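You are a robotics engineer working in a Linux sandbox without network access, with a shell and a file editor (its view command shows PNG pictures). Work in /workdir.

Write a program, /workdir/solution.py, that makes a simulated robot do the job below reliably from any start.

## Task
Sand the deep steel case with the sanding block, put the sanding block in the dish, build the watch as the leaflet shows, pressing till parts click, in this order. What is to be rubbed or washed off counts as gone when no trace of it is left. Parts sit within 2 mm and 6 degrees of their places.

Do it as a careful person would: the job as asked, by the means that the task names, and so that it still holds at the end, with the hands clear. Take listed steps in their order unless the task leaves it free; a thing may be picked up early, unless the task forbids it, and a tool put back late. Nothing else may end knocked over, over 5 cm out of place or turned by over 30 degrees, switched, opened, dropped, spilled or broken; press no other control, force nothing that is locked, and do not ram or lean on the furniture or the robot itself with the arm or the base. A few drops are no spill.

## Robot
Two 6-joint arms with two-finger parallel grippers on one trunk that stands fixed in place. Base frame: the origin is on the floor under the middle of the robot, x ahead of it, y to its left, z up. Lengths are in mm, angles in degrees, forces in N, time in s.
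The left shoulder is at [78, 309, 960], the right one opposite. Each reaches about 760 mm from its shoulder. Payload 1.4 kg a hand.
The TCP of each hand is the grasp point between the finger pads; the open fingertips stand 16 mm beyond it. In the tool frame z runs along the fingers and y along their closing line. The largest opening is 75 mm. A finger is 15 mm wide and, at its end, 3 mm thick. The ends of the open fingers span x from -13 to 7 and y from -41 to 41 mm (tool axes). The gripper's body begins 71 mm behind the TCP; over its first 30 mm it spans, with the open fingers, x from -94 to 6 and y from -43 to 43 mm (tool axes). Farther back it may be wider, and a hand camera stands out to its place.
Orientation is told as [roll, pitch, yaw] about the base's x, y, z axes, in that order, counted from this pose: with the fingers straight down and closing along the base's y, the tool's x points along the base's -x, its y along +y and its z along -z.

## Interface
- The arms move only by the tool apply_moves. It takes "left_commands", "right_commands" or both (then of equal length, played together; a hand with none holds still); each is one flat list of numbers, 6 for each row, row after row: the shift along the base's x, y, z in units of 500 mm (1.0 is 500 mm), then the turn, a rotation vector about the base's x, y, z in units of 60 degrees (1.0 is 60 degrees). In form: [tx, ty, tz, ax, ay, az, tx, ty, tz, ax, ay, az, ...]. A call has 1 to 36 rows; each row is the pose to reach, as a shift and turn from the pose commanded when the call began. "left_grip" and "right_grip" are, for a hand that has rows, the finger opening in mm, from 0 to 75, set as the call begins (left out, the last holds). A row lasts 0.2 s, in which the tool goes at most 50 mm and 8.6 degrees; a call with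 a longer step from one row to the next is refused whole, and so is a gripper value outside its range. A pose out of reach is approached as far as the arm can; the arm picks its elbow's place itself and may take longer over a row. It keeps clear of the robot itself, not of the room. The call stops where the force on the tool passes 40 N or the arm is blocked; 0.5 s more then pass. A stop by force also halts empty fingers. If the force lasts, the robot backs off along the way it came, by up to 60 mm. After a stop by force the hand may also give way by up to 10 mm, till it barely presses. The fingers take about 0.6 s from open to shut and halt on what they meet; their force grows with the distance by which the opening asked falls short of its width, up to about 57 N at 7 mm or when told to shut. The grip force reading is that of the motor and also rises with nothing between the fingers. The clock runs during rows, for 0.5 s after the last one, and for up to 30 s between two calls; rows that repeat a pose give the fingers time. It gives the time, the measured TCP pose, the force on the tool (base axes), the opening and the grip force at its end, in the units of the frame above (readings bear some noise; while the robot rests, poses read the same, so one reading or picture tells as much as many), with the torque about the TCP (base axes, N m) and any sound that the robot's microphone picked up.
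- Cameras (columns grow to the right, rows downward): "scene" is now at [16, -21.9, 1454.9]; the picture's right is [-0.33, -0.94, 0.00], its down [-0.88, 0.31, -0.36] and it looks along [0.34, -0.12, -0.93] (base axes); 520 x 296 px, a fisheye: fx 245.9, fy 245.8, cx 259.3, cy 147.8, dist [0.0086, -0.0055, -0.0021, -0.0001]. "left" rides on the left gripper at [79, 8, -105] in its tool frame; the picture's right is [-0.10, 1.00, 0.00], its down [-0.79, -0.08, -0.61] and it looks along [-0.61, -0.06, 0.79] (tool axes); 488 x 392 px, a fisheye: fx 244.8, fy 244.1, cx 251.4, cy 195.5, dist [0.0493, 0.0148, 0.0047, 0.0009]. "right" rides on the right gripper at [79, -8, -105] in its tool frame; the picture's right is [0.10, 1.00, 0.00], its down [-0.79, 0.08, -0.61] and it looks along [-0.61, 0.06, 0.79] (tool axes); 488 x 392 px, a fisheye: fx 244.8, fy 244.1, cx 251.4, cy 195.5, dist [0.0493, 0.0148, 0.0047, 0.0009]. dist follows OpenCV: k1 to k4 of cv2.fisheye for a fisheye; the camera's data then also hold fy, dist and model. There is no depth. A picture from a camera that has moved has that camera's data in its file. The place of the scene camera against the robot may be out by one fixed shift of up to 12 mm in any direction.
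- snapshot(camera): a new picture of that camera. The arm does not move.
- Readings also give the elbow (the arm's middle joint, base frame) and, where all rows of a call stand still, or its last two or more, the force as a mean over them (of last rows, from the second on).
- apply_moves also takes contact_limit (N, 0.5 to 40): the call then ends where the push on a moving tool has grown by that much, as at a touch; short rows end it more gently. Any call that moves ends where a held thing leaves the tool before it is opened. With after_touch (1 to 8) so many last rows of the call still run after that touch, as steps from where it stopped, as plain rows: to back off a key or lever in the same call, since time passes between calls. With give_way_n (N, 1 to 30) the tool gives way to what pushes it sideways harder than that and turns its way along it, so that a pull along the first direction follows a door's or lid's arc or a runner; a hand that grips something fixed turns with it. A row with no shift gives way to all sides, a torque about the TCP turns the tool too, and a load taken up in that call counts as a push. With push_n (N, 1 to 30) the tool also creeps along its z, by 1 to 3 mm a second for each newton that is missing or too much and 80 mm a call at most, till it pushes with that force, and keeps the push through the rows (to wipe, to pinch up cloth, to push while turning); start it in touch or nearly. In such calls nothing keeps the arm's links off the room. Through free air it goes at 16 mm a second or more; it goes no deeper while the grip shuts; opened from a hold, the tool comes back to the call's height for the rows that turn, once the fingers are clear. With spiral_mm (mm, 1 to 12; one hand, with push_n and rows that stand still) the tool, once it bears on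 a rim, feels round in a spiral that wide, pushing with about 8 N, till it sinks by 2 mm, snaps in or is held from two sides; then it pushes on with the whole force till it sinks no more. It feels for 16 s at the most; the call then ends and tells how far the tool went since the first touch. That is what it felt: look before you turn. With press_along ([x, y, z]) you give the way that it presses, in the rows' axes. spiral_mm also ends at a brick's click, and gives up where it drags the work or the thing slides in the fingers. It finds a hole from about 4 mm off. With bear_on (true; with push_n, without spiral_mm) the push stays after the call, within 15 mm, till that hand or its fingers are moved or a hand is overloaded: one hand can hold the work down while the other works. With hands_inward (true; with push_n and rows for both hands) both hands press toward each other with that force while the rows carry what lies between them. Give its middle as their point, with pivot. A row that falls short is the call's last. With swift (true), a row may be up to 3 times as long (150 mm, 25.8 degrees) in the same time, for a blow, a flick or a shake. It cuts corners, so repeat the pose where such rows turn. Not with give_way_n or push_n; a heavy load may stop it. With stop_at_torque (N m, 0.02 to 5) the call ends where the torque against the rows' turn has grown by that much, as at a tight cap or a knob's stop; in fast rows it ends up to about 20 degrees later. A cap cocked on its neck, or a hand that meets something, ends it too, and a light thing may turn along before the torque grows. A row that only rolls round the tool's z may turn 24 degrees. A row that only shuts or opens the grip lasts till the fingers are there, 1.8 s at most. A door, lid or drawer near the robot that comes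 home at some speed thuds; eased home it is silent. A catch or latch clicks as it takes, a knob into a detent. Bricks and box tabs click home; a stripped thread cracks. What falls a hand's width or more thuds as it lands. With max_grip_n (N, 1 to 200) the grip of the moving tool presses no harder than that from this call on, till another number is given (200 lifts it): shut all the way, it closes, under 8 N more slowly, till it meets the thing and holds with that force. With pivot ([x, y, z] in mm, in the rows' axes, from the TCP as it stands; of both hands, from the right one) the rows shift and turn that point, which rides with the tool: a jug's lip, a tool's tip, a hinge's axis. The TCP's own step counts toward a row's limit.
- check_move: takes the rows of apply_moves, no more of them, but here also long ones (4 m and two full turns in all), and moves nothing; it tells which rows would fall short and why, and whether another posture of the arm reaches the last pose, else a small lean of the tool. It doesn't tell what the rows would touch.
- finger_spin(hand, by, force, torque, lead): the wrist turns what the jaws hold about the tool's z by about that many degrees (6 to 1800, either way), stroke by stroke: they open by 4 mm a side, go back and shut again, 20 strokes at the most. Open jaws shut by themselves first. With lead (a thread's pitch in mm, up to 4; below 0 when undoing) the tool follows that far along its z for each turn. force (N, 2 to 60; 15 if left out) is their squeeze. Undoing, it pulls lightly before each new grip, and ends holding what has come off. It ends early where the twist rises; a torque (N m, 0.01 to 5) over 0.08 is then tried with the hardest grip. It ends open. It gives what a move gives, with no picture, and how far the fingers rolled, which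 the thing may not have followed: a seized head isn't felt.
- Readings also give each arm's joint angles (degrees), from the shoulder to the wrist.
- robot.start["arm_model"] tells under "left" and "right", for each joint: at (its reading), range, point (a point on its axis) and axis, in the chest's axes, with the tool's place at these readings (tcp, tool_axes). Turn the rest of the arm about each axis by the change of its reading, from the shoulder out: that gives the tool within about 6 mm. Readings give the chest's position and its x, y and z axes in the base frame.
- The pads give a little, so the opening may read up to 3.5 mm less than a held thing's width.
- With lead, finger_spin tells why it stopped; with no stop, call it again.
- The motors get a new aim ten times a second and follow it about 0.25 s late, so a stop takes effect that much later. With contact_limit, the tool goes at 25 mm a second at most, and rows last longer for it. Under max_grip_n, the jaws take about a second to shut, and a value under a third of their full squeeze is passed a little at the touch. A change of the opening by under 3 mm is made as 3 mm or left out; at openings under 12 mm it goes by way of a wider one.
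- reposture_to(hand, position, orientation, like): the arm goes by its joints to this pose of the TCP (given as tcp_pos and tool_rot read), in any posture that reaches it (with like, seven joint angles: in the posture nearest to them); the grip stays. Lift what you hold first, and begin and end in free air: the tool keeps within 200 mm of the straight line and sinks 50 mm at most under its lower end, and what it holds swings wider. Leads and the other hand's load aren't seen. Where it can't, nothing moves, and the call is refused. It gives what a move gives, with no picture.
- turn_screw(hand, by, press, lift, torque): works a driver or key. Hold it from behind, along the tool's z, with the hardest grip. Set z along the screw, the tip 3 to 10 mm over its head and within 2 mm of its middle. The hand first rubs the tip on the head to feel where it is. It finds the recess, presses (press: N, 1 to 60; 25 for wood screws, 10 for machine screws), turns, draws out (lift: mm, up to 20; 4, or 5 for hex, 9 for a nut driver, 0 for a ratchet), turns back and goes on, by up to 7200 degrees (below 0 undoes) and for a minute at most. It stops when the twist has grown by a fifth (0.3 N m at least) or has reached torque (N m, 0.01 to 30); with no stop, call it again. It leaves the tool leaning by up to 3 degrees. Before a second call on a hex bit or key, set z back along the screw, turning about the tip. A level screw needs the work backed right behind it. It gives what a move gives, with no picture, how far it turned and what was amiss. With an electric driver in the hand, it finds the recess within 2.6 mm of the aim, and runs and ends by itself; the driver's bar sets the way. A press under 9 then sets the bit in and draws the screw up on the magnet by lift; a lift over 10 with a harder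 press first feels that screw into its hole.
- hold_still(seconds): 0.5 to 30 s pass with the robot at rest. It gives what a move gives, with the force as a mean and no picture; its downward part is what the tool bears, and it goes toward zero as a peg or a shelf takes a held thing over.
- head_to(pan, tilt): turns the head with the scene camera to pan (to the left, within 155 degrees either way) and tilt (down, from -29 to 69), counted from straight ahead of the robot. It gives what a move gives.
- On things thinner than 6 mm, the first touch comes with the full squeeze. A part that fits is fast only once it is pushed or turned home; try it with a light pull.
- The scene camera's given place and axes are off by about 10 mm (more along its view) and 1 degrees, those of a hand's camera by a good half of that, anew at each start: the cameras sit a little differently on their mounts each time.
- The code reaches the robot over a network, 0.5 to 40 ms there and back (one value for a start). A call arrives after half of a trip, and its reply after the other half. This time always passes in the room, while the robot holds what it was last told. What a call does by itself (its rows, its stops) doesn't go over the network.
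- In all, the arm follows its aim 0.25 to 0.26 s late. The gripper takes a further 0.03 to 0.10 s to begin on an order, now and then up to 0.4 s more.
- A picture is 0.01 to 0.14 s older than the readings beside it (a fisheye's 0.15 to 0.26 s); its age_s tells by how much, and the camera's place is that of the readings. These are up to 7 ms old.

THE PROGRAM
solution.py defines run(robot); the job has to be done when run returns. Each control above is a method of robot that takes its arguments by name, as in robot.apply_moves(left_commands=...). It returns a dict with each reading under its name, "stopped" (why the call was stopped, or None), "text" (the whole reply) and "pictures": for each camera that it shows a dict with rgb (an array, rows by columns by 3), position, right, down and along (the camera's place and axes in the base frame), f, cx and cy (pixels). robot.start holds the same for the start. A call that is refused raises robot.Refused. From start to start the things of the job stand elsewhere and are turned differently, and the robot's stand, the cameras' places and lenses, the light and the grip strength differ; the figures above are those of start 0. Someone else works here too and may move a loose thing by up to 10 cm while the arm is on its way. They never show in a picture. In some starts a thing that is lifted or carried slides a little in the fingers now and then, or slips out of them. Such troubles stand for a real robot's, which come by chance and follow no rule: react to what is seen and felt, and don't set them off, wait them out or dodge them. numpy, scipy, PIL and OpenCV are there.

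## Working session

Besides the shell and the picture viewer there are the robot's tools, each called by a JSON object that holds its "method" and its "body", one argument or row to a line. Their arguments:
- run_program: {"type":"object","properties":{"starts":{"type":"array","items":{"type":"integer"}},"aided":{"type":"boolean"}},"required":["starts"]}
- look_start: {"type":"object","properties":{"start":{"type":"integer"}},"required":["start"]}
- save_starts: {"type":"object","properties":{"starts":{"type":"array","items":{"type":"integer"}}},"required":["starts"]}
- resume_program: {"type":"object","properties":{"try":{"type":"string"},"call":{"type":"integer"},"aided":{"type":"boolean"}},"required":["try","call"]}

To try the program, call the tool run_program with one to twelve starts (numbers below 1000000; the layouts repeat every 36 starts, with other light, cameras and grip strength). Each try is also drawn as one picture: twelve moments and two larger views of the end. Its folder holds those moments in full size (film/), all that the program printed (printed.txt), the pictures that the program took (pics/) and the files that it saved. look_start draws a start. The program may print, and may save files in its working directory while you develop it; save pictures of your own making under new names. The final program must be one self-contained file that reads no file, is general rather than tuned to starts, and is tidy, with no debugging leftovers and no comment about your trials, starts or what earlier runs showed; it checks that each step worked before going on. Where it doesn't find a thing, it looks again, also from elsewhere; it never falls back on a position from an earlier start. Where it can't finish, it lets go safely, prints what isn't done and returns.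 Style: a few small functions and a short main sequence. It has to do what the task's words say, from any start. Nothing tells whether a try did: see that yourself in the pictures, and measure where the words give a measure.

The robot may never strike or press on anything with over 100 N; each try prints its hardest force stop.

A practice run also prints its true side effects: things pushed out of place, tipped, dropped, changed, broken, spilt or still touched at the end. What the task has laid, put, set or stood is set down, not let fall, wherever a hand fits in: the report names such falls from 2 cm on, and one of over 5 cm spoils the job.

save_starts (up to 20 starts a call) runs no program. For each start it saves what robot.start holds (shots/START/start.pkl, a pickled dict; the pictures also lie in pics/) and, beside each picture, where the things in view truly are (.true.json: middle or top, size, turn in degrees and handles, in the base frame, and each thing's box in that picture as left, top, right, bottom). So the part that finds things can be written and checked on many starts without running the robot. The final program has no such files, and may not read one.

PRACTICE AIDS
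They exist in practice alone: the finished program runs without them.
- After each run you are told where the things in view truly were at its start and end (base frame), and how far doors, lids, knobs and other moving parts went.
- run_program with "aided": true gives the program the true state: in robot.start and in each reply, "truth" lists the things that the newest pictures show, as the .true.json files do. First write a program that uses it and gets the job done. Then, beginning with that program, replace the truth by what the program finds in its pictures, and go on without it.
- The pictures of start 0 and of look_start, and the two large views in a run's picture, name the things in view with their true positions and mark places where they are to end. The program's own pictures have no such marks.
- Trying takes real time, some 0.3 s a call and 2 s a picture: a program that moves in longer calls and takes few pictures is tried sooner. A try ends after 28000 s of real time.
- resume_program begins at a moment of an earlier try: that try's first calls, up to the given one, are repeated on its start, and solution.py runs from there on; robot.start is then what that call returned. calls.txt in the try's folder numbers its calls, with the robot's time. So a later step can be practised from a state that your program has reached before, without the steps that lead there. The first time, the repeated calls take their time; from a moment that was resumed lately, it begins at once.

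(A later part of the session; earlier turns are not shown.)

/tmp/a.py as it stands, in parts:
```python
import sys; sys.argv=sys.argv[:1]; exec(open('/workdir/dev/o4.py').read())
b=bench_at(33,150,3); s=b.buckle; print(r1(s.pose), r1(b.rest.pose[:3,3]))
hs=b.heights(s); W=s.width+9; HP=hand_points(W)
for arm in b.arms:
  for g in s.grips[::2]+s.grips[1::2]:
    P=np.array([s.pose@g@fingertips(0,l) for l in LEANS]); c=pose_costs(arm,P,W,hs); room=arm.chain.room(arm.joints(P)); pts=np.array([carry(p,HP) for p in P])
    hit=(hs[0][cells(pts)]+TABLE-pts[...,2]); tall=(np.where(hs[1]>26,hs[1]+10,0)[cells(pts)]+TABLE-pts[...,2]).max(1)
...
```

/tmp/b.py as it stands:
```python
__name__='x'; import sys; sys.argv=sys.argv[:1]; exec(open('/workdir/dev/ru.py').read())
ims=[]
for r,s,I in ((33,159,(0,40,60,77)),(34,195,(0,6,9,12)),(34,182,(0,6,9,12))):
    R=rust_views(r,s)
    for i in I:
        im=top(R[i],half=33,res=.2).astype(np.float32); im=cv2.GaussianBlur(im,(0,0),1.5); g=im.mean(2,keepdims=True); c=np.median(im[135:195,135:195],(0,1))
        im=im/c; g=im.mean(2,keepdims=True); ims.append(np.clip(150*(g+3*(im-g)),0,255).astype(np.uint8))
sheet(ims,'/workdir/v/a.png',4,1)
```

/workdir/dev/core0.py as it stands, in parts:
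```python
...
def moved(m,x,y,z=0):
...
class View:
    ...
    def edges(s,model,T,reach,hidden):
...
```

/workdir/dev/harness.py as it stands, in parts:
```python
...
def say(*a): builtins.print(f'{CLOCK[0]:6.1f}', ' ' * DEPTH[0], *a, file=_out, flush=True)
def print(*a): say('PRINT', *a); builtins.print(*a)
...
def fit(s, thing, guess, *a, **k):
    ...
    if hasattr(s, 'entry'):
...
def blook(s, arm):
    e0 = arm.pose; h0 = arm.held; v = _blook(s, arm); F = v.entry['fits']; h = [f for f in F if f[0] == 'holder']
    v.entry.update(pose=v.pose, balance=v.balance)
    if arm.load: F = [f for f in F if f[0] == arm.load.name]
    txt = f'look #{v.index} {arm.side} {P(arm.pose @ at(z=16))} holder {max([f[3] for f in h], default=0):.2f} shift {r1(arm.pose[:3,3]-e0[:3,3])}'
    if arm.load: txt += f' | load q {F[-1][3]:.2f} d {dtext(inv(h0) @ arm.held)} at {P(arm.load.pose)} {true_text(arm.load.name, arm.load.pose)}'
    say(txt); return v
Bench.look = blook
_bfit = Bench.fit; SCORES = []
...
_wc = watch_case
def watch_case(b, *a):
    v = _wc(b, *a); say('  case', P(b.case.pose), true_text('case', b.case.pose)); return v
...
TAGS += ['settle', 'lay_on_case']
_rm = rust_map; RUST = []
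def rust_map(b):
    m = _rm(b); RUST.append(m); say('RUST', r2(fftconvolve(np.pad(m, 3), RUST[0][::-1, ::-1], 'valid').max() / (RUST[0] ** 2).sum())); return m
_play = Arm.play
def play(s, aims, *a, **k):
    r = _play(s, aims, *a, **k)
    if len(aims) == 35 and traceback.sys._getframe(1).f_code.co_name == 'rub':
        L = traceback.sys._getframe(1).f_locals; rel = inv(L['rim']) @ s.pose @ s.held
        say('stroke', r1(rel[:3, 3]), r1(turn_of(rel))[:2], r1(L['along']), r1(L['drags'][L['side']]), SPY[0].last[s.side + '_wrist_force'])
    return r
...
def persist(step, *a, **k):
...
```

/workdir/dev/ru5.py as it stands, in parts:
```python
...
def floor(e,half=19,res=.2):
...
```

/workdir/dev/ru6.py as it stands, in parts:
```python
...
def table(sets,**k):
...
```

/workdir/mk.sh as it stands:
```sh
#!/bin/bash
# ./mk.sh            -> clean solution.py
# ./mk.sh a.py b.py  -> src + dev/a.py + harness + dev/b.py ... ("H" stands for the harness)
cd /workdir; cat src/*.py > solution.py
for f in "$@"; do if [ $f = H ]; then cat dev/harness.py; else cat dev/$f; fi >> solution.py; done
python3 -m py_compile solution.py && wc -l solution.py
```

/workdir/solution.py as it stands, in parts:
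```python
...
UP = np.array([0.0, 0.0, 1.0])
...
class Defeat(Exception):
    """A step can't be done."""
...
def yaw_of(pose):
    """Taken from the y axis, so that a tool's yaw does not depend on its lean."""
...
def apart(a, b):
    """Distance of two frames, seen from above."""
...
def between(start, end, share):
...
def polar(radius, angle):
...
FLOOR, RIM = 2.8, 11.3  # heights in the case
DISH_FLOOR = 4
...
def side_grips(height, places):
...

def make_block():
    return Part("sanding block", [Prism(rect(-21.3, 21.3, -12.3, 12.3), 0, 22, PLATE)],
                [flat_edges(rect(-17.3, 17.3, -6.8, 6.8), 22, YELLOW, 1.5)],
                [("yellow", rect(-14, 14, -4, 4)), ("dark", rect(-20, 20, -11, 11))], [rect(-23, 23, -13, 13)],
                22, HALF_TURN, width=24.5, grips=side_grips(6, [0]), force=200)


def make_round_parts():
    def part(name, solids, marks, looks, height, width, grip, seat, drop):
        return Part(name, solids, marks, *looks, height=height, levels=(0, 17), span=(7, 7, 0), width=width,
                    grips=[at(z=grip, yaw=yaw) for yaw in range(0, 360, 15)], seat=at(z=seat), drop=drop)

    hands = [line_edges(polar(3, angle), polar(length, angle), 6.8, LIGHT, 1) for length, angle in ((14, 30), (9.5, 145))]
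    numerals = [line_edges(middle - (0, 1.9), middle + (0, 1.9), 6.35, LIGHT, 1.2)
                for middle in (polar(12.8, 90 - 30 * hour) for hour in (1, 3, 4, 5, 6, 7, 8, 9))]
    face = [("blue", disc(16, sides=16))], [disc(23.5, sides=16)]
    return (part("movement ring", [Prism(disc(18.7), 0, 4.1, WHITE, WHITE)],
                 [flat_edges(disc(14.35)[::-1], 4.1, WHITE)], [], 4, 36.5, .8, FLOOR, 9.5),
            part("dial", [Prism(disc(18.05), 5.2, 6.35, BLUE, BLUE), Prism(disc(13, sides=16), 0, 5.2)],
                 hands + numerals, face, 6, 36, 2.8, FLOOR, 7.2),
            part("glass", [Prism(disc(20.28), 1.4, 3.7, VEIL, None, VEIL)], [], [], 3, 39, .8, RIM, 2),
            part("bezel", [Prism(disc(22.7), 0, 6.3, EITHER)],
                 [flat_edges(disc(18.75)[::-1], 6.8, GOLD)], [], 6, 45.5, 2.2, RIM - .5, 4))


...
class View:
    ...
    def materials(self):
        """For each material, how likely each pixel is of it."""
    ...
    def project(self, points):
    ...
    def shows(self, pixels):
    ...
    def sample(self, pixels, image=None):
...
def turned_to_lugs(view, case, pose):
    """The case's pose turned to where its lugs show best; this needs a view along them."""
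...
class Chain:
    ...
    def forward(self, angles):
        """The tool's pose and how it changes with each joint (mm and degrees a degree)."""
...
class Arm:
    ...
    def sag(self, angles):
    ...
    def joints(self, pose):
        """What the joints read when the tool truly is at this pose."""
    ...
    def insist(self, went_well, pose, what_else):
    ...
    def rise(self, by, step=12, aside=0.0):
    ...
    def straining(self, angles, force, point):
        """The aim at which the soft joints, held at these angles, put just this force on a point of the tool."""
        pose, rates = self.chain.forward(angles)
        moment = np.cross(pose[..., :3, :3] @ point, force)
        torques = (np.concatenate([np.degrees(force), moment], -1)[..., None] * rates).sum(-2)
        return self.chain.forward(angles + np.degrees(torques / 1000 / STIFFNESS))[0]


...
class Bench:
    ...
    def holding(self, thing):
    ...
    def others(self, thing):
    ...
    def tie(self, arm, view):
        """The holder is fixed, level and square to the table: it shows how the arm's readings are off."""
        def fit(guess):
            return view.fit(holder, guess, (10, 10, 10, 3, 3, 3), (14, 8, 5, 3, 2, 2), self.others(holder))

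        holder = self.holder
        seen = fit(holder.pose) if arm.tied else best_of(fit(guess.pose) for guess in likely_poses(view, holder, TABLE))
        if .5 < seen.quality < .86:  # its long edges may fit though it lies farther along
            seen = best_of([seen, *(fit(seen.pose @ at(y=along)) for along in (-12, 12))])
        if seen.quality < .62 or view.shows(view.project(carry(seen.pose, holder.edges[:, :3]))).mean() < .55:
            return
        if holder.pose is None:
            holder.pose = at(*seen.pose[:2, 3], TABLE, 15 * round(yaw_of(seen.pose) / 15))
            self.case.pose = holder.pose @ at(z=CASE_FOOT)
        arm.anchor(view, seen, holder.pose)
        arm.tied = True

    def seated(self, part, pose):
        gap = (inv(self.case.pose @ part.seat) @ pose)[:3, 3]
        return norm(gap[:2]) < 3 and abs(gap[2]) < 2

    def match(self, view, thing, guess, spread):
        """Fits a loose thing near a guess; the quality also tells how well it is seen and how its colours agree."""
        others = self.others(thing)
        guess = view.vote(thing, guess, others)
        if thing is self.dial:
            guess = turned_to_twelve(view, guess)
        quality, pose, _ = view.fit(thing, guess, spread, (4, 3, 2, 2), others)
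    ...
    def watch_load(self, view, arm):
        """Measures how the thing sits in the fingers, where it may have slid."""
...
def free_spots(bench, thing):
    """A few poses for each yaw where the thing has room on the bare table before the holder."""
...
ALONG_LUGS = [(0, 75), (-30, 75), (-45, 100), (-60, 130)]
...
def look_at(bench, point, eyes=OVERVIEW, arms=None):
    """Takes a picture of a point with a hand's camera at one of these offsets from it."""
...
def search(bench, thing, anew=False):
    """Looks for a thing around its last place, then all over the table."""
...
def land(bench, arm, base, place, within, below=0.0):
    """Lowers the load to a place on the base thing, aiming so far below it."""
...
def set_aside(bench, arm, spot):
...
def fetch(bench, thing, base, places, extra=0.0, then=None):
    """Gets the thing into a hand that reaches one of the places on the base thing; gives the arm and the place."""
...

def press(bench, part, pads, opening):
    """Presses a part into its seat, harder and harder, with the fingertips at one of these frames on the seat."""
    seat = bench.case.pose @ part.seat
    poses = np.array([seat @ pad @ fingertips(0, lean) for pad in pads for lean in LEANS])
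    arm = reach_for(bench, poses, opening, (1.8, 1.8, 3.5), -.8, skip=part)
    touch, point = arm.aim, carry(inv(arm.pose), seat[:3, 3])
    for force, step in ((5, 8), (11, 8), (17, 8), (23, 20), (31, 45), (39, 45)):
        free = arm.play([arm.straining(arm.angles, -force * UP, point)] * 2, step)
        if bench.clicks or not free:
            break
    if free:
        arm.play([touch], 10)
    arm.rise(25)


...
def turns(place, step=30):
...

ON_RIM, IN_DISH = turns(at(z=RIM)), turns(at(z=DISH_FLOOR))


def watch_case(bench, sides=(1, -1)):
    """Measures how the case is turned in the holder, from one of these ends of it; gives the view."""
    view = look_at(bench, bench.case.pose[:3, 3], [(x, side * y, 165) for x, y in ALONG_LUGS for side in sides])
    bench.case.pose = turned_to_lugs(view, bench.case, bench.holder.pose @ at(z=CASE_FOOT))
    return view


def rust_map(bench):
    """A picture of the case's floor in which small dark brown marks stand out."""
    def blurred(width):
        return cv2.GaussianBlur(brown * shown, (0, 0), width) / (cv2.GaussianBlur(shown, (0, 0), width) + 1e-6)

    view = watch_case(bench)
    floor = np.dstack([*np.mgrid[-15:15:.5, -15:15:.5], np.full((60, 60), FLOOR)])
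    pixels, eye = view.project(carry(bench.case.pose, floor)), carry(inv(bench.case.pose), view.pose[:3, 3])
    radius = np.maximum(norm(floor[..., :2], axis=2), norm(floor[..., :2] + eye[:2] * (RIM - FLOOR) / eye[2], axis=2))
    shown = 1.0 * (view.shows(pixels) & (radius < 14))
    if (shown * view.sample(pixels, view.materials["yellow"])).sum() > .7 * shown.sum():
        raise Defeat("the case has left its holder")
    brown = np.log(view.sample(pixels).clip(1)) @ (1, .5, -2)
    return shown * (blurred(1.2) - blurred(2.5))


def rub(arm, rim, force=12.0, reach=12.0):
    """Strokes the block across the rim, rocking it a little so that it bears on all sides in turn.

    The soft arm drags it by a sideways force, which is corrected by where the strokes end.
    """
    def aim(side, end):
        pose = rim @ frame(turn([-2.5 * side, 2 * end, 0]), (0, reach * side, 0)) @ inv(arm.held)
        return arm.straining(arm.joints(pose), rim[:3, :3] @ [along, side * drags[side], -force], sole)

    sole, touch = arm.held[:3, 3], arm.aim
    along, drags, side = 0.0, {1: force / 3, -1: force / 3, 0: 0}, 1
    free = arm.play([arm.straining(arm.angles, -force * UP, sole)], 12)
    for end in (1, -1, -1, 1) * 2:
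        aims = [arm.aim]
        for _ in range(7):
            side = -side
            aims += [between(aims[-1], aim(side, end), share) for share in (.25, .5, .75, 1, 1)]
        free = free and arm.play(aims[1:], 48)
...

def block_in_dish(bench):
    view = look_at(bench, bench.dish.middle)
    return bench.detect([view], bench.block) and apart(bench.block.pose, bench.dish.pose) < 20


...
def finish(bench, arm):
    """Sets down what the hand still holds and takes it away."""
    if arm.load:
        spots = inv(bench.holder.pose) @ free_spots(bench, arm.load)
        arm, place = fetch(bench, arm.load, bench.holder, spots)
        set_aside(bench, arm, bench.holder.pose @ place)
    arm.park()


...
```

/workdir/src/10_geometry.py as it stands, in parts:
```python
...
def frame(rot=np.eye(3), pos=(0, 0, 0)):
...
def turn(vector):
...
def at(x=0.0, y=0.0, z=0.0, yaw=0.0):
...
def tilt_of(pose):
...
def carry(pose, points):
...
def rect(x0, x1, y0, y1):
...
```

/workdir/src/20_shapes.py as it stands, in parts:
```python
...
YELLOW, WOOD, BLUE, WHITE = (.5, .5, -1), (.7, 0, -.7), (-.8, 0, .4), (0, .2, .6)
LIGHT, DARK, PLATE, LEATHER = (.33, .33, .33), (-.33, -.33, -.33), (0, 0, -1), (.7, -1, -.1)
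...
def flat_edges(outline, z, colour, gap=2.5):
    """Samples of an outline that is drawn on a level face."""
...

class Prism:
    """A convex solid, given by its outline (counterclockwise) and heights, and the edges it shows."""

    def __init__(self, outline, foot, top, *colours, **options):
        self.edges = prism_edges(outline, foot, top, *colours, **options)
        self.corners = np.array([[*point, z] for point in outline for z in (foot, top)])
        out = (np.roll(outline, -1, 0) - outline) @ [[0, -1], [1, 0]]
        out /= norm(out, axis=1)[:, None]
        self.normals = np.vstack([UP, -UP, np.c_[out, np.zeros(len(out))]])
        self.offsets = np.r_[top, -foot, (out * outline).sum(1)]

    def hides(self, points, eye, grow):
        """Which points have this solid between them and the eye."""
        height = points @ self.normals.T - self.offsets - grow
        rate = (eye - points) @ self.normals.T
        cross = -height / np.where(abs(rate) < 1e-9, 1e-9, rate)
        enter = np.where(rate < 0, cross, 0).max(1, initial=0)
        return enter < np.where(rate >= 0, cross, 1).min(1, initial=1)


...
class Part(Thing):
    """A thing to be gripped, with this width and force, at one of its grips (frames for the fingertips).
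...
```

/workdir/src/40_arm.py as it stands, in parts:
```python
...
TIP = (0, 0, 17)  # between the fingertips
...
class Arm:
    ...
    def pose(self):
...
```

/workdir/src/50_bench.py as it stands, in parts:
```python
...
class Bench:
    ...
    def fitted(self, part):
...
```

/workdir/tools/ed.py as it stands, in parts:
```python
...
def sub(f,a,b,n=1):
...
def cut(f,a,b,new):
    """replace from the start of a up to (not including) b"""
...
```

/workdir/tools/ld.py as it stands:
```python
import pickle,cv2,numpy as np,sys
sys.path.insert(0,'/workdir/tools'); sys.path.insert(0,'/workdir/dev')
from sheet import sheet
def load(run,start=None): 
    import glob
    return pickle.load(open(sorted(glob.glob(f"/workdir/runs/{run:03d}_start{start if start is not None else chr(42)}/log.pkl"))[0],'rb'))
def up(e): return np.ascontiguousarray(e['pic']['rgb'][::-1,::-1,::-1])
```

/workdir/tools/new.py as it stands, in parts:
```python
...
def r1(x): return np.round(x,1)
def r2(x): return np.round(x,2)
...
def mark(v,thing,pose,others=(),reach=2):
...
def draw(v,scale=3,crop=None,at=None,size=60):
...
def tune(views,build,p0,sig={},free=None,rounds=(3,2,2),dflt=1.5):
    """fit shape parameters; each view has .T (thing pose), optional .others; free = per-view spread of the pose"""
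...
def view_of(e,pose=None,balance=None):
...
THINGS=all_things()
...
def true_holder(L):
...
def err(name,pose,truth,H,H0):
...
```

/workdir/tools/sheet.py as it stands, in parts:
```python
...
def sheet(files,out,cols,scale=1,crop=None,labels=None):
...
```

```bash
cd /workdir && cat > dev/t7.py <<'E'
exec(open('/workdir/tools/new.py').read())
blk=THINGS['sanding block']; ims=[]
for run,st in ((35,222),(35,226)):
    L=load(run,st); H0=true_holder(L); R=[e for e in L if 'rust_map' in e['tag']]
    for e in (R[0],R[3],R[-1]):
        v=view_of(e); f=[f for f in e['fits'] if f[0]=='sanding block'][-1]; H=e['things']['holder']
        q,p,c=v.fit(blk,f[2],(8,8,8,8,8,4),(3,2,2,2,2))
        hq=max([f[3] for f in e['fits'] if f[0]=='holder'])
        print(st,'holder q',r2(hq),'q',r2(f[3]),r1(err('sanding block',f[2],e['truth'],H,H0)),'free',r2(q),r1(err('sanding block',p,e['truth'],H,H0)),r1(tilt_of(p)),'sd',r1(np.sqrt(np.diag(inv(c)))),'tip',r1(carry(inv(p)@v.pose@inv(e['mount']),TIP)))
        mark(v,blk,f[2]); ims.append(draw(v,3,at=f[2]@at(z=20),size=70))
sheet(ims,'/workdir/v/a.png',3,1)
E
python3 dev/t7.py
```

```text
222 holder q 0.87 q 1.0 [-0.5  0.7 -1.2  0.4] free 1.0 [-0.4  1.4 -1.7  0.4] 0.8 sd [1.6 0.7 1.  1.8 0.7 0.5] tip [ 3.8 -0.1  9. ]
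222 holder q 0.76 q 1.0 [-0.6  2.5 -1.4  0.1] free 1.0 [-0.6  1.2 -0.6  0. ] 6.8 sd [1.7 0.7 0.8 1.8 0.6 0.5] tip [ 4.6 -0.1  7.3]
222 holder q 0.82 q 0.95 [-0.   5.5 -4.3  0.5] free 0.95 [-0.   3.1 -2.8  0.4] 15.1 sd [1.8 0.6 0.6 1.7 0.5 0.5] tip [ 5.9 -0.1  5.6]
226 holder q 0.83 q 1.0 [-0.4  2.5 -1.5  0. ] free 1.0 [-0.1  2.  -1.   0. ] 0.6 sd [1.5 0.9 1.2 2.  0.9 0.5] tip [-4.6  0.1  5. ]
226 holder q 0.75 q 0.9 [-1.6  3.4 -3.3 -0.4] free 0.92 [-0.6  1.6 -1.6 -0.5] 6.9 sd [1.9 1.1 1.3 2.5 0.8 0.6] tip [-5.2  0.2  2.9]
226 holder q 0.76 q 0.82 [-1.3  5.  -4.7 -0.1] free 1.0 [ 0.1  1.2 -1.2  0.1] 11.4 sd [2.6 1.  1.5 2.1 0.8 0.6] tip [-6.7  0.5  1.9]
```

View /workdir/v/a.png

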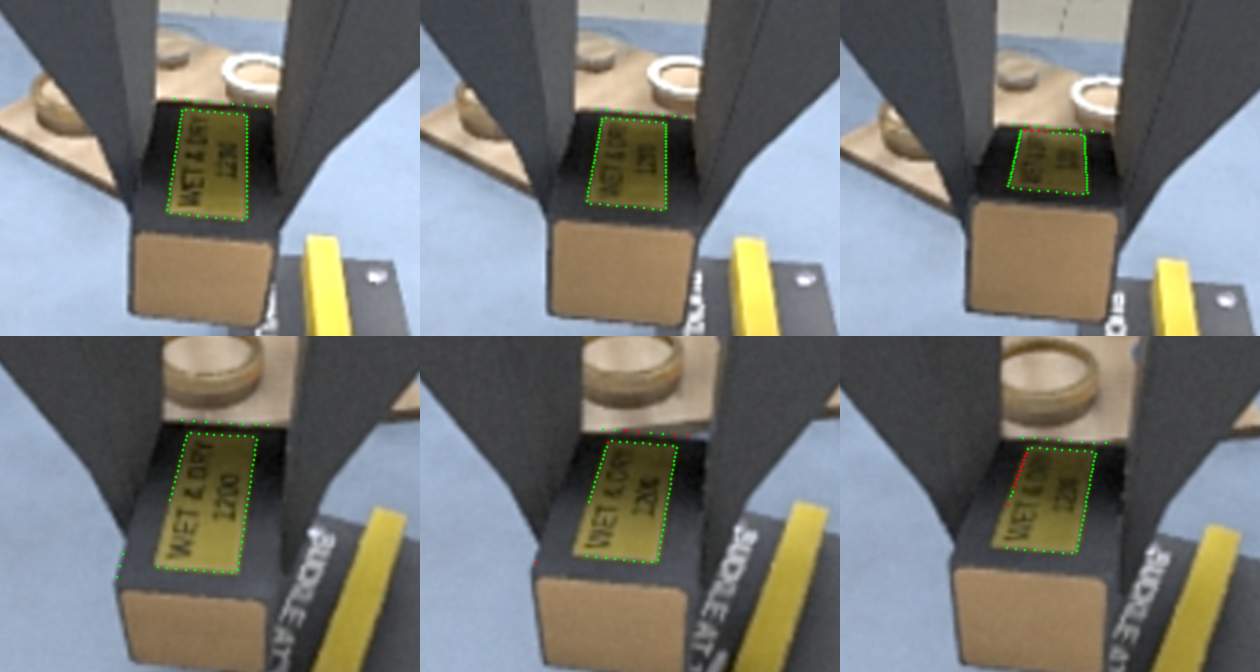

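```bash
cd /workdir && cat tools/ed.py && python3 - <<'E'
exec(open('tools/ed.py').read())
sub('20','''class Prism:''','''def moved(edges, pose):
    return np.c_[carry(pose, edges[:, :3]), edges[:, 3:15] @ np.kron(np.eye(4), pose[:3, :3].T), edges[:, 15:]]


class Prism:''')
E
cat > dev/t8.py <<'E'
exec(open('/workdir/tools/new.py').read())
def build(p):
    ends=[moved(flat_edges(rect(-1,1,-1,1)*10,0,WOOD,2)*np.r_[p['hz']/10,p['hy']/10,np.ones(16)],at(yaw=yaw)@frame(turn([0,90,0]),(p['x'],0,p['zc']))) for yaw in (0,180)]
    return Part("sanding block", [Prism(rect(-21.2, 21.2, -12.3, 12.3), 0, 22, PLATE)],[flat_edges(rect(-17.3, 17.3, -6.8, 6.8), 22, YELLOW, 1.5),*ends],width=24.5,grips=[])
V=[]
for run,st in ((35,222),(35,226),(35,249),(36,204),(36,195),(36,226)):
    L=load(run,st); H0=true_holder(L)
    for e in [e for e in L if e['load']=='sanding block'][:4]+[e for e in L if not e['load'] and 'take' in e['tag']][:2]:
        F=[f for f in e['fits'] if f[0]=='sanding block']
        if not F: continue
        v=view_of(e); v.T=F[-1][2]; v.H0=H0; V.append(v)
p=tune(V,build,dict(hy=11.6,hz=10.4,zc=11,x=21.3),dict(x=.05),free=(2,2,2,2,2,2),rounds=(4,3,2,2))
E=np.array([x for x in (err('sanding block',v.fitted,v.e['truth'],v.e['things']['holder'],v.H0) for v in V) if x is not None]); print(r1(E.mean(0)),r1(E.std(0)))
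sheet([draw(v,3,at=v.fitted@at(z=12),size=55) for v in V[::4][:8]],'/workdir/v/a.png',4,1)
E
python3 dev/t8.py
```

```text
import glob as _g
def _file(f,a):
    if '/' in f: return f
    F=[p for p in sorted(_g.glob('/workdir/src/*.py')) if a in open(p).read()]
    G=[p for p in F if p.split('/')[-1].startswith(f)]
    return (G or F or ['/dev/null'])[0]
def sub(f,a,b,n=1):
    f=_file(f,a); s=open(f).read()
    if s.count(a)<1 or (n and s.count(a)!=n): print('FAILED sub',f,repr(a[:70]),s.count(a)); return
    open(f,'w').write(s.replace(a,b))
def cut(f,a,b,new):
    """replace from the start of a up to (not including) b"""
    f=_file(f,a); s=open(f).read()
    if s.count(a)!=1 or (b and b not in s[s.index(a)+1:]): print('FAILED cut',f,repr(a[:70]),s.count(a)); return
    i=s.index(a); j=s.index(b,i+1) if b else len(s); open(f,'w').write(s[:i]+new+s[j:])
sanding block 36 med 0.17 q 0.79 hy=11.81(0.04) hz=10.28(0.06) zc=10.27(0.09) x=21.33(0.05)
[ 7.7 -0.6 -0.1 -5.7] [22.4 21.4  2.6 20.6]
```

View /workdir/v/a.png

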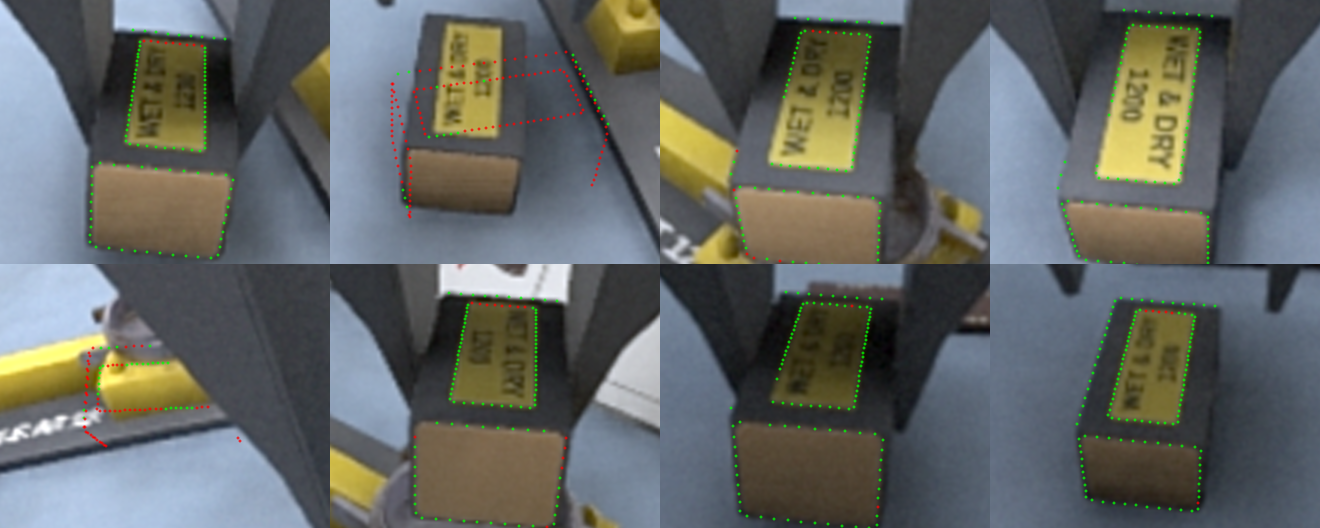

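```bash
cd /workdir && python3 - <<'E'
s=open('dev/t8.py').read()
s=s.replace("rect(-17.3, 17.3, -6.8, 6.8), 22,","rect(-1,1,-1,1)*(17,7), 22,").replace("YELLOW, 1.5),*ends]","YELLOW, 1.5)*np.r_[p['lx']/17,p['ly']/7,p['lz']/22,np.ones(15)],*ends]")
s=s.replace("v.T=F[-1][2]","v.T=max(F,key=lambda f:f[3])[2]").replace("x=21.3),dict(x=.05)","x=21.3,lx=17.3,ly=6.8,lz=22),dict(x=.05,lz=.2)")
open('dev/t8.py','w').write(s)
E
python3 dev/t8.py
```

```text
sanding block 36 med 0.14 q 0.92 hy=11.77(0.05) hz=10.23(0.07) zc=10.64(0.18) x=21.33(0.05) lx=17.37(0.09) ly=6.73(0.02) lz=22.34(0.10)
[ 1.5  0.3 -0.3 -0.2] [1.5 1.3 1.1 0.4]
```

```bash
cd /workdir && cat >> dev/t8.py <<'E'
R=[]
for v in V:
    x=err('sanding block',v.fitted,v.e['truth'],v.e['things']['holder'],v.H0)
    if x is None: continue
    s=v.fitted[:3,3]-v.pose[:3,3]; R.append([x[:3]@s/norm(s),*(x[:3]-s*(x[:3]@s)/(s@s)),norm(s),bool(v.e['load'])])
R=np.array(R); print(r1(R.mean(0)),r1(R.std(0))); print(r1(R[:,0]))
E
python3 dev/t8.py
```

```text
sanding block 36 med 0.14 q 0.92 hy=11.77(0.05) hz=10.23(0.07) zc=10.64(0.18) x=21.33(0.05) lx=17.37(0.09) ly=6.73(0.02) lz=22.34(0.10)
[ 1.5  0.3 -0.3 -0.2] [1.5 1.3 1.1 0.4]
[  1.4   0.9  -0.3   0.7 151.2   0.7] [ 0.9  1.3  0.7  1.  11.7  0.5]
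[ 2.5  1.   1.5  1.5  0.7  1.8  1.3  1.4  2.4  2.   0.2  1.9  1.1  0.1  0.6  0.6  0.2  2.2  0.4  1.6  1.3  2.4 -1.3  0.1  2.3  2.5  2.4  3.3  0.8  2.1  1.4  1.7  1.9  2.5  0.2  1.8]
```

```bash
cd /workdir && python3 - <<'E'
exec(open('tools/ed.py').read())
cut('25','def make_block():','def make_round_parts','''def make_block():
    ends = [moved(flat_edges(rect(-20.7, -.4, -11.7, 11.7), 21.1, WOOD), at(yaw=yaw) @ frame(turn([0, 90, 0])))
            for yaw in (0, 180)]
    return Part("sanding block", [Prism(rect(-21.05, 21.05, -12.2, 12.2), 0, 21.9, PLATE)],
                [flat_edges(rect(-17.2, 17.2, -6.7, 6.7), 22.1, YELLOW, 1.5), *ends],
                [("yellow", rect(-14, 14, -4, 4)), ("dark", rect(-20, 20, -11, 11))], [rect(-23, 23, -13, 13)],
                22, HALF_TURN, width=24.5, grips=side_grips(7.5, [0]), force=200)


''')
sub('40','''        pose, rates = self.chain.forward(angles)
        moment''','''        pose, rates = self.chain.forward(angles + self.errors[:6] + self.sag(angles))
        moment''')
sub('50','''        if arm.load:
            self.watch_load(view, arm)
''','''        if arm.load:
            self.watch_load(view, arm)
        if self.holder in view.things:
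            self.locate_case(view)
''')
sub('50','''        arm.tied = True

''','''        arm.tied = True
        view.things.append(holder)

    def locate_case(self, view):
        """The case has some play between the holder's pins."""
        case = self.case
        if apart(view.pose, case.pose) < 170:
            quality, pose, _ = view.fit(case, case.pose, (1.5, 1.5, .1, .1, .1, .1), (4, 3, 2, 2), self.others(case))
            if quality > .6 and apart(pose, self.holder.pose) < 3:
                case.pose = at(*.6 * (pose - case.pose)[:2, 3]) @ case.pose

''')
cut('80','def watch_case','def block_in_dish','''def watch_case(bench, sides=(1, -1)):
    """Measures how the case is turned in the holder, from one of these ends of it; gives the view."""
    place = bench.case.pose[:3, 3]
    view = look_at(bench, place, [(x, side * y, 165) for x, y in ALONG_LUGS for side in sides])
    bench.case.pose = turned_to_lugs(view, bench.case, at(*place, yaw_of(bench.holder.pose)))
    bench.locate_case(view)
    return view


def rust_map(bench):
    """A picture of the case's floor in which small dark brown marks stand out."""
    def blurred(width):
        return cv2.GaussianBlur(brown * shown, (0, 0), width) / (cv2.GaussianBlur(shown, (0, 0), width) + 1e-6)

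    view = watch_case(bench)
    pixels, eye = view.project(carry(bench.case.pose, FLOOR_MAP)), carry(inv(bench.case.pose), view.pose[:3, 3])
    at_rim = FLOOR_MAP + eye * (RIM - FLOOR) / eye[2]
    shown = 1.0 * (view.shows(pixels) & (norm(np.array([FLOOR_MAP, at_rim])[..., :2], axis=3).max(0) < 16))
    if (shown * view.sample(pixels, view.materials["yellow"])).sum() > .7 * shown.sum():
        raise Defeat("the case has left its holder")
    brown = np.log(view.sample(pixels).clip(1)) @ (1, .5, -2)
    return shown * (blurred(1.2) - blurred(4))


def rust_left(first, now):
    """The share of the first map's marks that the other still shows, in each quarter of the floor."""
    overlap = fftconvolve(np.pad(now, 2), first[::-1, ::-1], "valid")
    now = np.roll(now, np.subtract(2, np.unravel_index(overlap.argmax(), overlap.shape)), (0, 1))
    quarters = [((FLOOR_MAP - (2, 0, 0)) * way > .7)[..., :2].all(2) for way in QUARTERS]
    return np.array([(now * first)[quarter].sum() / ((first ** 2)[quarter].sum() + 1e-6) for quarter in quarters])


def rub(arm, rim, ends, force=12.0, reach=17.0):
    """Strokes the block across the rim, for each of the ends (-1 to 1) tipped that much toward that end of it.

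    Its leading edge is raised so as not to catch in the case. The soft arm drags it by a sideways force,
    which is corrected by where the strokes end.
    """
    def aim(side, end):
        pose = rim @ frame(turn([5.5 * side, 4 * end, 0]), (3 * end, reach * side, 0)) @ inv(arm.held)
        push = rim[:3, :3] @ [along, side * drags[side], -force]
        return arm.straining(arm.joints(pose), push, carry(arm.held, (16 * end, -16 * side, 0)))

    sole, touch = arm.held[:3, 3], arm.aim
    along, drags, side = 0.0, {1: .4 * force, -1: .4 * force, 0: 0}, 1
    free = arm.play([arm.straining(arm.angles, -force * UP, sole)] * 2, 12)
    rim = frame(rim[:3, :3], carry(arm.pose, sole))
    for end in ends:
        aims = [arm.aim]
        for _ in range(5):
            side = -side
            aims += [between(aims[-1], aim(side, end), share) for share in (.25, .5, .75, 1, 1)]
        free = free and arm.play(aims[1:], 48)
        x, y, _ = carry(inv(rim) @ arm.pose, sole)
        along = np.clip(along + .08 * (3 * end - x), -2, 2)
        drags[side] = np.clip(drags[side] + .1 * (reach - side * y), 2, 8)
    free = free and arm.play([aim(0, 0)] * 2, 12) and arm.play([touch], 12)
    arm.rise(20)
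    arm.insist(free, arm.pose, "was stopped while it sanded")


def fetch_block(bench):
    """Gets the block into a hand that has reach to spare at the case; gives the arm and the block's place there."""
    arm = bench.holding(bench.block)
    if arm and carry(inv(arm.held), TIP)[2] < 3:  # it has slid so far that the fingers would touch the case
        lay_down(bench, bench.block)
    arm, place = fetch(bench, bench.block, bench.case, at(x=22) @ ON_RIM, then=bench.dish.pose @ IN_DISH)
    return arm, at(x=-22) @ place


def sand_once(bench, left):
    """Sands all quarters of the case, and those the longest in which most rust is left."""
    arm, place = fetch_block(bench)
    land(bench, arm, bench.case, place, (2, 2, 4), 1.5)
    shares = left.clip(0, 1) + .3
    rub(arm, bench.case.pose @ place, np.repeat(QUARTERS @ place[:3, 0], np.round(12 * shares / shares.sum()).astype(int)))


def sand(bench):
    """Sands till next to no rust has shown for three rounds, for its last traces are too faint for the camera."""
    persist(fetch_block, bench)
    first, left, clean = persist(rust_map, bench), np.ones(len(QUARTERS)), 0
    for _ in range(12):
        persist(sand_once, bench, left)
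        left = rust_left(first, persist(rust_map, bench))
        clean += left.max() < .17
        if clean == 3:
            return
    if left.max() > .35:
        raise Defeat("the rust does not come off")


def clear_dish(bench):
    """Lays a strap that is in the way on the bare table."""
    for strap in (bench.buckle, bench.tail):
        if strap.pose is None or bench.dish.pose is None:
            continue
        points = carry(inv(bench.dish.pose) @ strap.pose, strap.edges[:, :3])
        if bench.holding(strap) or (norm(points[:, :2], axis=1) < 36).any():
            lay_down(bench, strap)


''')
sub('80','''ON_RIM, IN_DISH = turns(at(z=RIM)), turns(at(z=DISH_FLOOR))
''','''ON_RIM, IN_DISH = turns(at(z=RIM)), turns(at(z=DISH_FLOOR))
FLOOR_MAP = np.dstack([*np.mgrid[-18:18:.5, -18:18:.5], np.full((72, 72), FLOOR)])
QUARTERS = np.array([[*polar(1, angle), 0] for angle in (45, -45, -135, 135)])
''')
sub('80','''        spots = inv(bench.holder.pose) @ free_spots(bench, arm.load)
        arm, place = fetch(bench, arm.load, bench.holder, spots)
        set_aside(bench, arm, bench.holder.pose @ place)
''','''        lay_down(bench, arm.load)
''')
sub('70','''def press(bench''','''def lay_down(bench, thing):
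    """Lays a thing on a free spot of the table."""
    arm, place = fetch(bench, thing, bench.holder, inv(bench.holder.pose) @ free_spots(bench, thing))
    set_aside(bench, arm, bench.holder.pose @ place)


def press(bench''')
sub('/workdir/dev/harness.py','''_rm = rust_map; RUST = []
def rust_map(b):
    m = _rm(b); RUST.append(m); say('RUST', r2(fftconvolve(np.pad(m, 3), RUST[0][::-1, ::-1], 'valid').max() / (RUST[0] ** 2).sum())); return m
''','''_rl = rust_left
def rust_left(*a):
    m = _rl(*a); b = BENCH[0]; arm = b.holding(b.block); say('RUST', np.round(100 * m), 'tip', arm and r1(carry(inv(arm.held), TIP))); return m
''')
sub('/workdir/dev/harness.py',"len(aims) == 35 and","len(aims) > 10 and")
sub('/workdir/dev/harness.py',"r1(L['along']), r1(L['drags'][L['side']]),","r1(L['along']), r1(L['drags'][L['side']]), 'end', r1(L['end']),")
E
cat > st <<'E'
#!/bin/bash
# st RUN START... : strokes and rust
r=$1; shift
for s in "$@"; do echo == $s; grep 'RUST\|stroke\|PRINT\|TEXT' $(printf "runs/%03d_start%d/log.txt" $((10#$r)) $s) | sed 's/  */ /g' | python3 -c "
import sys,re
for l in sys.stdin:
    m=re.search(r'stroke \[(\S+) (\S+) (\S+)\] \[(\S+) (\S+)\] (\S+) (\S+) end (\S+)',l)
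    if m: print('%.0f,%.0f(%s)'%(float(m[1]),float(m[2]),m[7]),end=' ') if '${V:-}' else 0
    else: print(l.strip()[:150])
"; done
E
chmod +x st; ./mk.sh H; echo 'LAST_STEP=3; CLOCK_LIMIT=1100' >> solution.py
```

```text
1725 solution.py
```

{"method": "run_program", "body": {
  "starts": [249,226,204,182],
  "aided": true
}}

```text
start 249: the program ran to its end; ended at 557 s after 193 calls; force stops 1, the hardest at 40 N; side effects: ww block is still touched; picture: runs/037_start249/film.png
truly, at the start (base frame, mm): sanding block middle [287.0, -17.0, 751.0], turned 163.0 degrees; deep steel case middle [422.0, 50.0, 768.0], turned -90.0 degrees; dish top [430.0, -175.0, 744.0], turned -90.0 degrees; movement ring middle [357.0, 224.0, 759.0], turned -94.0 degrees; dial movement middle [352.0, 154.0, 760.0], turned -164.0 degrees; domed watch glass middle [302.0, 228.0, 759.0], turned -94.0 degrees; fluted bezel middle [297.0, 158.0, 760.0], turned -94.0 degrees; buckle strap middle [381.0, -145.0, 749.0], turned 90.0 degrees; tail strap middle [312.0, -162.0, 759.0], turned -95.0 degrees; strap rest middle [290.0, -162.0, 748.0], turned -95.0 degrees; dish middle [430.0, -175.0, 747.0], turned -90.0 degrees; watch parts board middle [327.0, 191.0, 749.0], turned -94.0 degrees; watch leaflet middle [620.0, -96.0, 873.0], turned -96.0 degrees; red tin middle [340.0, -395.0, 752.0], turned -80.0 degrees; strap carton middle [460.0, -400.0, 749.0], turned -6.0 degrees
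truly, at the end (base frame, mm): sanding block middle [414.0, 40.0, 785.0], turned -30.0 degrees; deep steel case middle [369.0, 54.0, 758.0], turned -148.0 degrees; dish top [430.0, -175.0, 744.0], turned -90.0 degrees; movement ring middle [357.0, 224.0, 759.0], turned -94.0 degrees; dial movement middle [352.0, 154.0, 760.0], turned -164.0 degrees; domed watch glass middle [302.0, 228.0, 759.0], turned -94.0 degrees; fluted bezel middle [297.0, 158.0, 760.0], turned -94.0 degrees; buckle strap middle [381.0, -145.0, 749.0], turned 90.0 degrees; tail strap middle [312.0, -162.0, 759.0], turned -95.0 degrees; watch parts board middle [327.0, 191.0, 749.0], turned -94.0 degrees; dish middle [430.0, -175.0, 747.0], turned -90.0 degrees; watch leaflet middle [620.0, -96.0, 873.0], turned -96.0 degrees; strap rest middle [290.0, -162.0, 748.0], turned -95.0 degrees; red tin middle [340.0, -395.0, 752.0], turned -80.0 degrees; strap carton middle [460.0, -400.0, 749.0], turned -6.0 degrees
truly, parts that move: parcel box left front ear turns from 90 (shut) to 0 (open) degrees: -0 at the start, -0 to -0 on the way, -0 at the end; parcel box left side turns from 90 (shut) to 0 (open) degrees: 0 at the start, 0 to 0 on the way, 0 at the end; parcel box inner wall turns from 90 (shut) to 0 (open) degrees: 0 at the start, 0 to 0 on the way, 0 at the end; parcel box wall top turns from 90 (shut) to 0 (open) degrees: -0 at the start, -0 to -0 on the way, -0 at the end; parcel box front wall turns from 90 (shut) to 0 (open) degrees: -0 at the start, -0 to -0 on the way, -0 at the end
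the right arm was stopped while it sanded
the right arm was stopped while it sanded
the right arm was stopped while it sanded
the right arm was stopped while it sanded
the right arm was stopped while it sanded
the right arm was stopped while it sanded
the right arm was stopped while it sanded
7 tries have failed; not done: sanding the case, putting the block in the dish, fitting the ring, fitting the dial, fitting the glass, fitting the bezel, fitting the buckle strap, fitting the tail strap, making sure that the block is still in the dish

start 226: the program ran to its end; ended at 1105 s after 401 calls; force stops 1, the hardest at 40 N; side effects: ww block is still touched; picture: runs/037_start226/film.png
truly, at the start (base frame, mm): sanding block middle [356.0, -46.0, 751.0], turned -24.0 degrees; deep steel case middle [472.0, -50.0, 768.0], turned -90.0 degrees; dish top [480.0, -275.0, 744.0], turned -90.0 degrees; movement ring middle [391.0, 200.0, 759.0], turned -58.0 degrees; dial movement middle [428.0, 140.0, 760.0], turned -128.0 degrees; domed watch glass middle [343.0, 170.0, 759.0], turned -58.0 degrees; fluted bezel middle [380.0, 111.0, 760.0], turned -58.0 degrees; buckle strap middle [330.0, -105.0, 750.0], turned 5.0 degrees; tail strap middle [391.0, -152.0, 759.0], turned -82.0 degrees; strap rest middle [369.0, -156.0, 748.0], turned -82.0 degrees; watch parts board middle [386.0, 155.0, 749.0], turned -58.0 degrees; dish middle [480.0, -275.0, 747.0], turned -90.0 degrees; red tin middle [390.0, -495.0, 752.0], turned -80.0 degrees; watch leaflet middle [718.0, -167.0, 873.0], turned -95.0 degrees
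truly, at the end (base frame, mm): sanding block middle [477.0, -57.0, 786.0], turned 57.0 degrees; deep steel case middle [473.0, -51.0, 768.0], turned -97.0 degrees; dish top [480.0, -275.0, 744.0], turned -90.0 degrees; movement ring middle [391.0, 200.0, 759.0], turned -58.0 degrees; dial movement middle [428.0, 140.0, 760.0], turned -128.0 degrees; domed watch glass middle [343.0, 170.0, 759.0], turned -58.0 degrees; fluted bezel middle [380.0, 111.0, 760.0], turned -58.0 degrees; buckle strap middle [330.0, -105.0, 750.0], turned 5.0 degrees; tail strap middle [391.0, -152.0, 759.0], turned -82.0 degrees; strap rest middle [369.0, -156.0, 748.0], turned -82.0 degrees; dish middle [480.0, -275.0, 747.0], turned -90.0 degrees; watch parts board middle [386.0, 155.0, 749.0], turned -58.0 degrees; watch leaflet middle [718.0, -167.0, 873.0], turned -95.0 degrees; strap carton middle [510.0, -500.0, 749.0], turned -6.0 degrees
truly, parts that move: parcel box left front ear turns from 90 (shut) to 0 (open) degrees: -0 at the start, -0 to -0 on the way, -0 at the end; parcel box left side turns from 90 (shut) to 0 (open) degrees: 0 at the start, 0 to 0 on the way, 0 at the end
the right arm was stopped while it sanded
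CRASH RuntimeError: clock limit

start 204: the program ran to its end; ended at 346 s after 122 calls; force stops 0; side effects: ww block is still touched; picture: runs/037_start204/film.png
truly, at the start (base frame, mm): sanding block middle [349.0, 115.0, 751.0], turned -127.0 degrees; deep steel case middle [472.0, 100.0, 768.0], turned -90.0 degrees; dish top [480.0, -125.0, 744.0], turned -90.0 degrees; movement ring middle [416.0, 302.0, 759.0], turned -120.0 degrees; dial movement middle [381.0, 241.0, 760.0], turned 170.0 degrees; domed watch glass middle [367.0, 330.0, 759.0], turned -120.0 degrees; fluted bezel middle [332.0, 269.0, 760.0], turned -120.0 degrees; buckle strap middle [321.0, -181.0, 742.0], turned 14.0 degrees; tail strap middle [347.0, -25.0, 759.0], turned -92.0 degrees; strap rest middle [325.0, -25.0, 748.0], turned -92.0 degrees; watch parts board middle [374.0, 285.0, 749.0], turned -120.0 degrees; dish middle [480.0, -125.0, 747.0], turned -90.0 degrees; red tin middle [390.0, -345.0, 752.0], turned -80.0 degrees; watch leaflet middle [655.0, 77.0, 873.0], turned -94.0 degrees
truly, at the end (base frame, mm): sanding block middle [468.0, 76.0, 852.0], turned -119.0 degrees; deep steel case middle [472.0, 133.0, 768.0], turned -82.0 degrees; dish top [480.0, -125.0, 744.0], turned -90.0 degrees; movement ring middle [416.0, 302.0, 759.0], turned -120.0 degrees; dial movement middle [381.0, 241.0, 760.0], turned 170.0 degrees; domed watch glass middle [367.0, 330.0, 759.0], turned -120.0 degrees; fluted bezel middle [332.0, 269.0, 760.0], turned -120.0 degrees; buckle strap middle [321.0, -181.0, 742.0], turned 14.0 degrees; tail strap middle [347.0, -25.0, 759.0], turned -92.0 degrees; watch leaflet middle [655.0, 77.0, 873.0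], turned -94.0 degrees; strap rest middle [325.0, -25.0, 748.0], turned -92.0 degrees; dish middle [480.0, -125.0, 747.0], turned -90.0 degrees; watch parts board middle [374.0, 285.0, 749.0], turned -120.0 degrees; red tin middle [390.0, -345.0, 752.0], turned -80.0 degrees; strap carton middle [510.0, -350.0, 749.0], turned -6.0 degrees
truly, parts that move: parcel box left front ear turns from 90 (shut) to 0 (open) degrees: -0 at the start, -0 to -0 on the way, -0 at the end; parcel box left side turns from 90 (shut) to 0 (open) degrees: 0 at the start, 0 to 0 on the way, 0 at the end; parcel box inner wall turns from 90 (shut) to 0 (open) degrees: 0 at the start, 0 to 0 on the way, 0 at the end; parcel box wall top turns from 90 (shut) to 0 (open) degrees: -0 at the start, -0 to -0 on the way, -0 at the end; parcel box front wall turns from 90 (shut) to 0 (open) degrees: -0 at the start, -0 to -0 on the way, -0 at the end
the case has left its holder; not done: sanding the case, putting the block in the dish, fitting the ring, fitting the dial, fitting the glass, fitting the bezel, fitting the buckle strap, fitting the tail strap, making sure that the block is still in the dish

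start 182: the program ran to its end; ended at 994 s after 304 calls; force stops 0; side effects: ww block is still touched; picture: runs/037_start182/film.png
truly, at the start (base frame, mm): sanding block middle [527.0, 132.0, 751.0], turned -154.0 degrees; deep steel case middle [522.0, 0.0, 768.0], turned -90.0 degrees; dish top [530.0, -225.0, 744.0], turned -90.0 degrees; movement ring middle [427.0, 187.0, 759.0], turned -83.0 degrees; dial movement middle [435.0, 118.0, 760.0], turned -153.0 degrees; domed watch glass middle [371.0, 181.0, 759.0], turned -83.0 degrees; fluted bezel middle [379.0, 111.0, 760.0], turned -83.0 degrees; buckle strap middle [348.0, -33.0, 742.0], turned 80.0 degrees; tail strap middle [428.0, -255.0, 759.0], turned -87.0 degrees; watch parts board middle [403.0, 149.0, 749.0], turned -83.0 degrees; strap rest middle [406.0, -257.0, 748.0], turned -87.0 degrees; dish middle [530.0, -225.0, 747.0], turned -90.0 degrees
truly, at the end (base frame, mm): sanding block middle [474.0, 0.0, 835.0], turned 90.0 degrees; deep steel case middle [522.0, 0.0, 768.0], turned -98.0 degrees; dish top [530.0, -225.0, 744.0], turned -90.0 degrees; movement ring middle [427.0, 187.0, 759.0], turned -83.0 degrees; dial movement middle [435.0, 118.0, 760.0], turned -153.0 degrees; domed watch glass middle [371.0, 181.0, 759.0], turned -83.0 degrees; fluted bezel middle [379.0, 111.0, 760.0], turned -83.0 degrees; buckle strap middle [348.0, -33.0, 742.0], turned 80.0 degrees; tail strap middle [428.0, -255.0, 759.0], turned -87.0 degrees; watch parts board middle [403.0, 149.0, 749.0], turned -83.0 degrees; watch leaflet middle [710.0, -68.0, 873.0], turned -95.0 degrees; dish middle [530.0, -225.0, 747.0], turned -90.0 degrees; red tin middle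 [440.0, -445.0, 752.0], turned -80.0 degrees; strap rest middle [406.0, -257.0, 748.0], turned -87.0 degrees; parcel box left front ear middle [418.0, -542.0, 741.0], turned to -0.0 degrees (shut 90.0, open 0.0); parcel box left side middle [511.0, -542.0, 741.0], turned to 0.0 degrees (shut 90.0, open 0.0)
truly, parts that move: parcel box left front ear turns from 90 (shut) to 0 (open) degrees: -0 at the start, -0 to -0 on the way, -0 at the end; parcel box left side turns from 90 (shut) to 0 (open) degrees: 0 at the start, 0 to 0 on the way, 0 at the end; parcel box inner wall turns from 90 (shut) to 0 (open) degrees: 0 at the start, 0 to 0 on the way, 0 at the end; parcel box wall top turns from 90 (shut) to 0 (open) degrees: -0 at the start, -0 to -0 on the way, -0 at the end; parcel box front wall turns from 90 (shut) to 0 (open) degrees: -0 at the start, -0 to -0 on the way, -0 at the end; parcel box left back ear turns from 90 (shut) to 0 (open) degrees: 0 at the start, 0 to 0 on the way, 0 at the end
the left arm was stopped while it sanded
the left arm was stopped while it sanded
```

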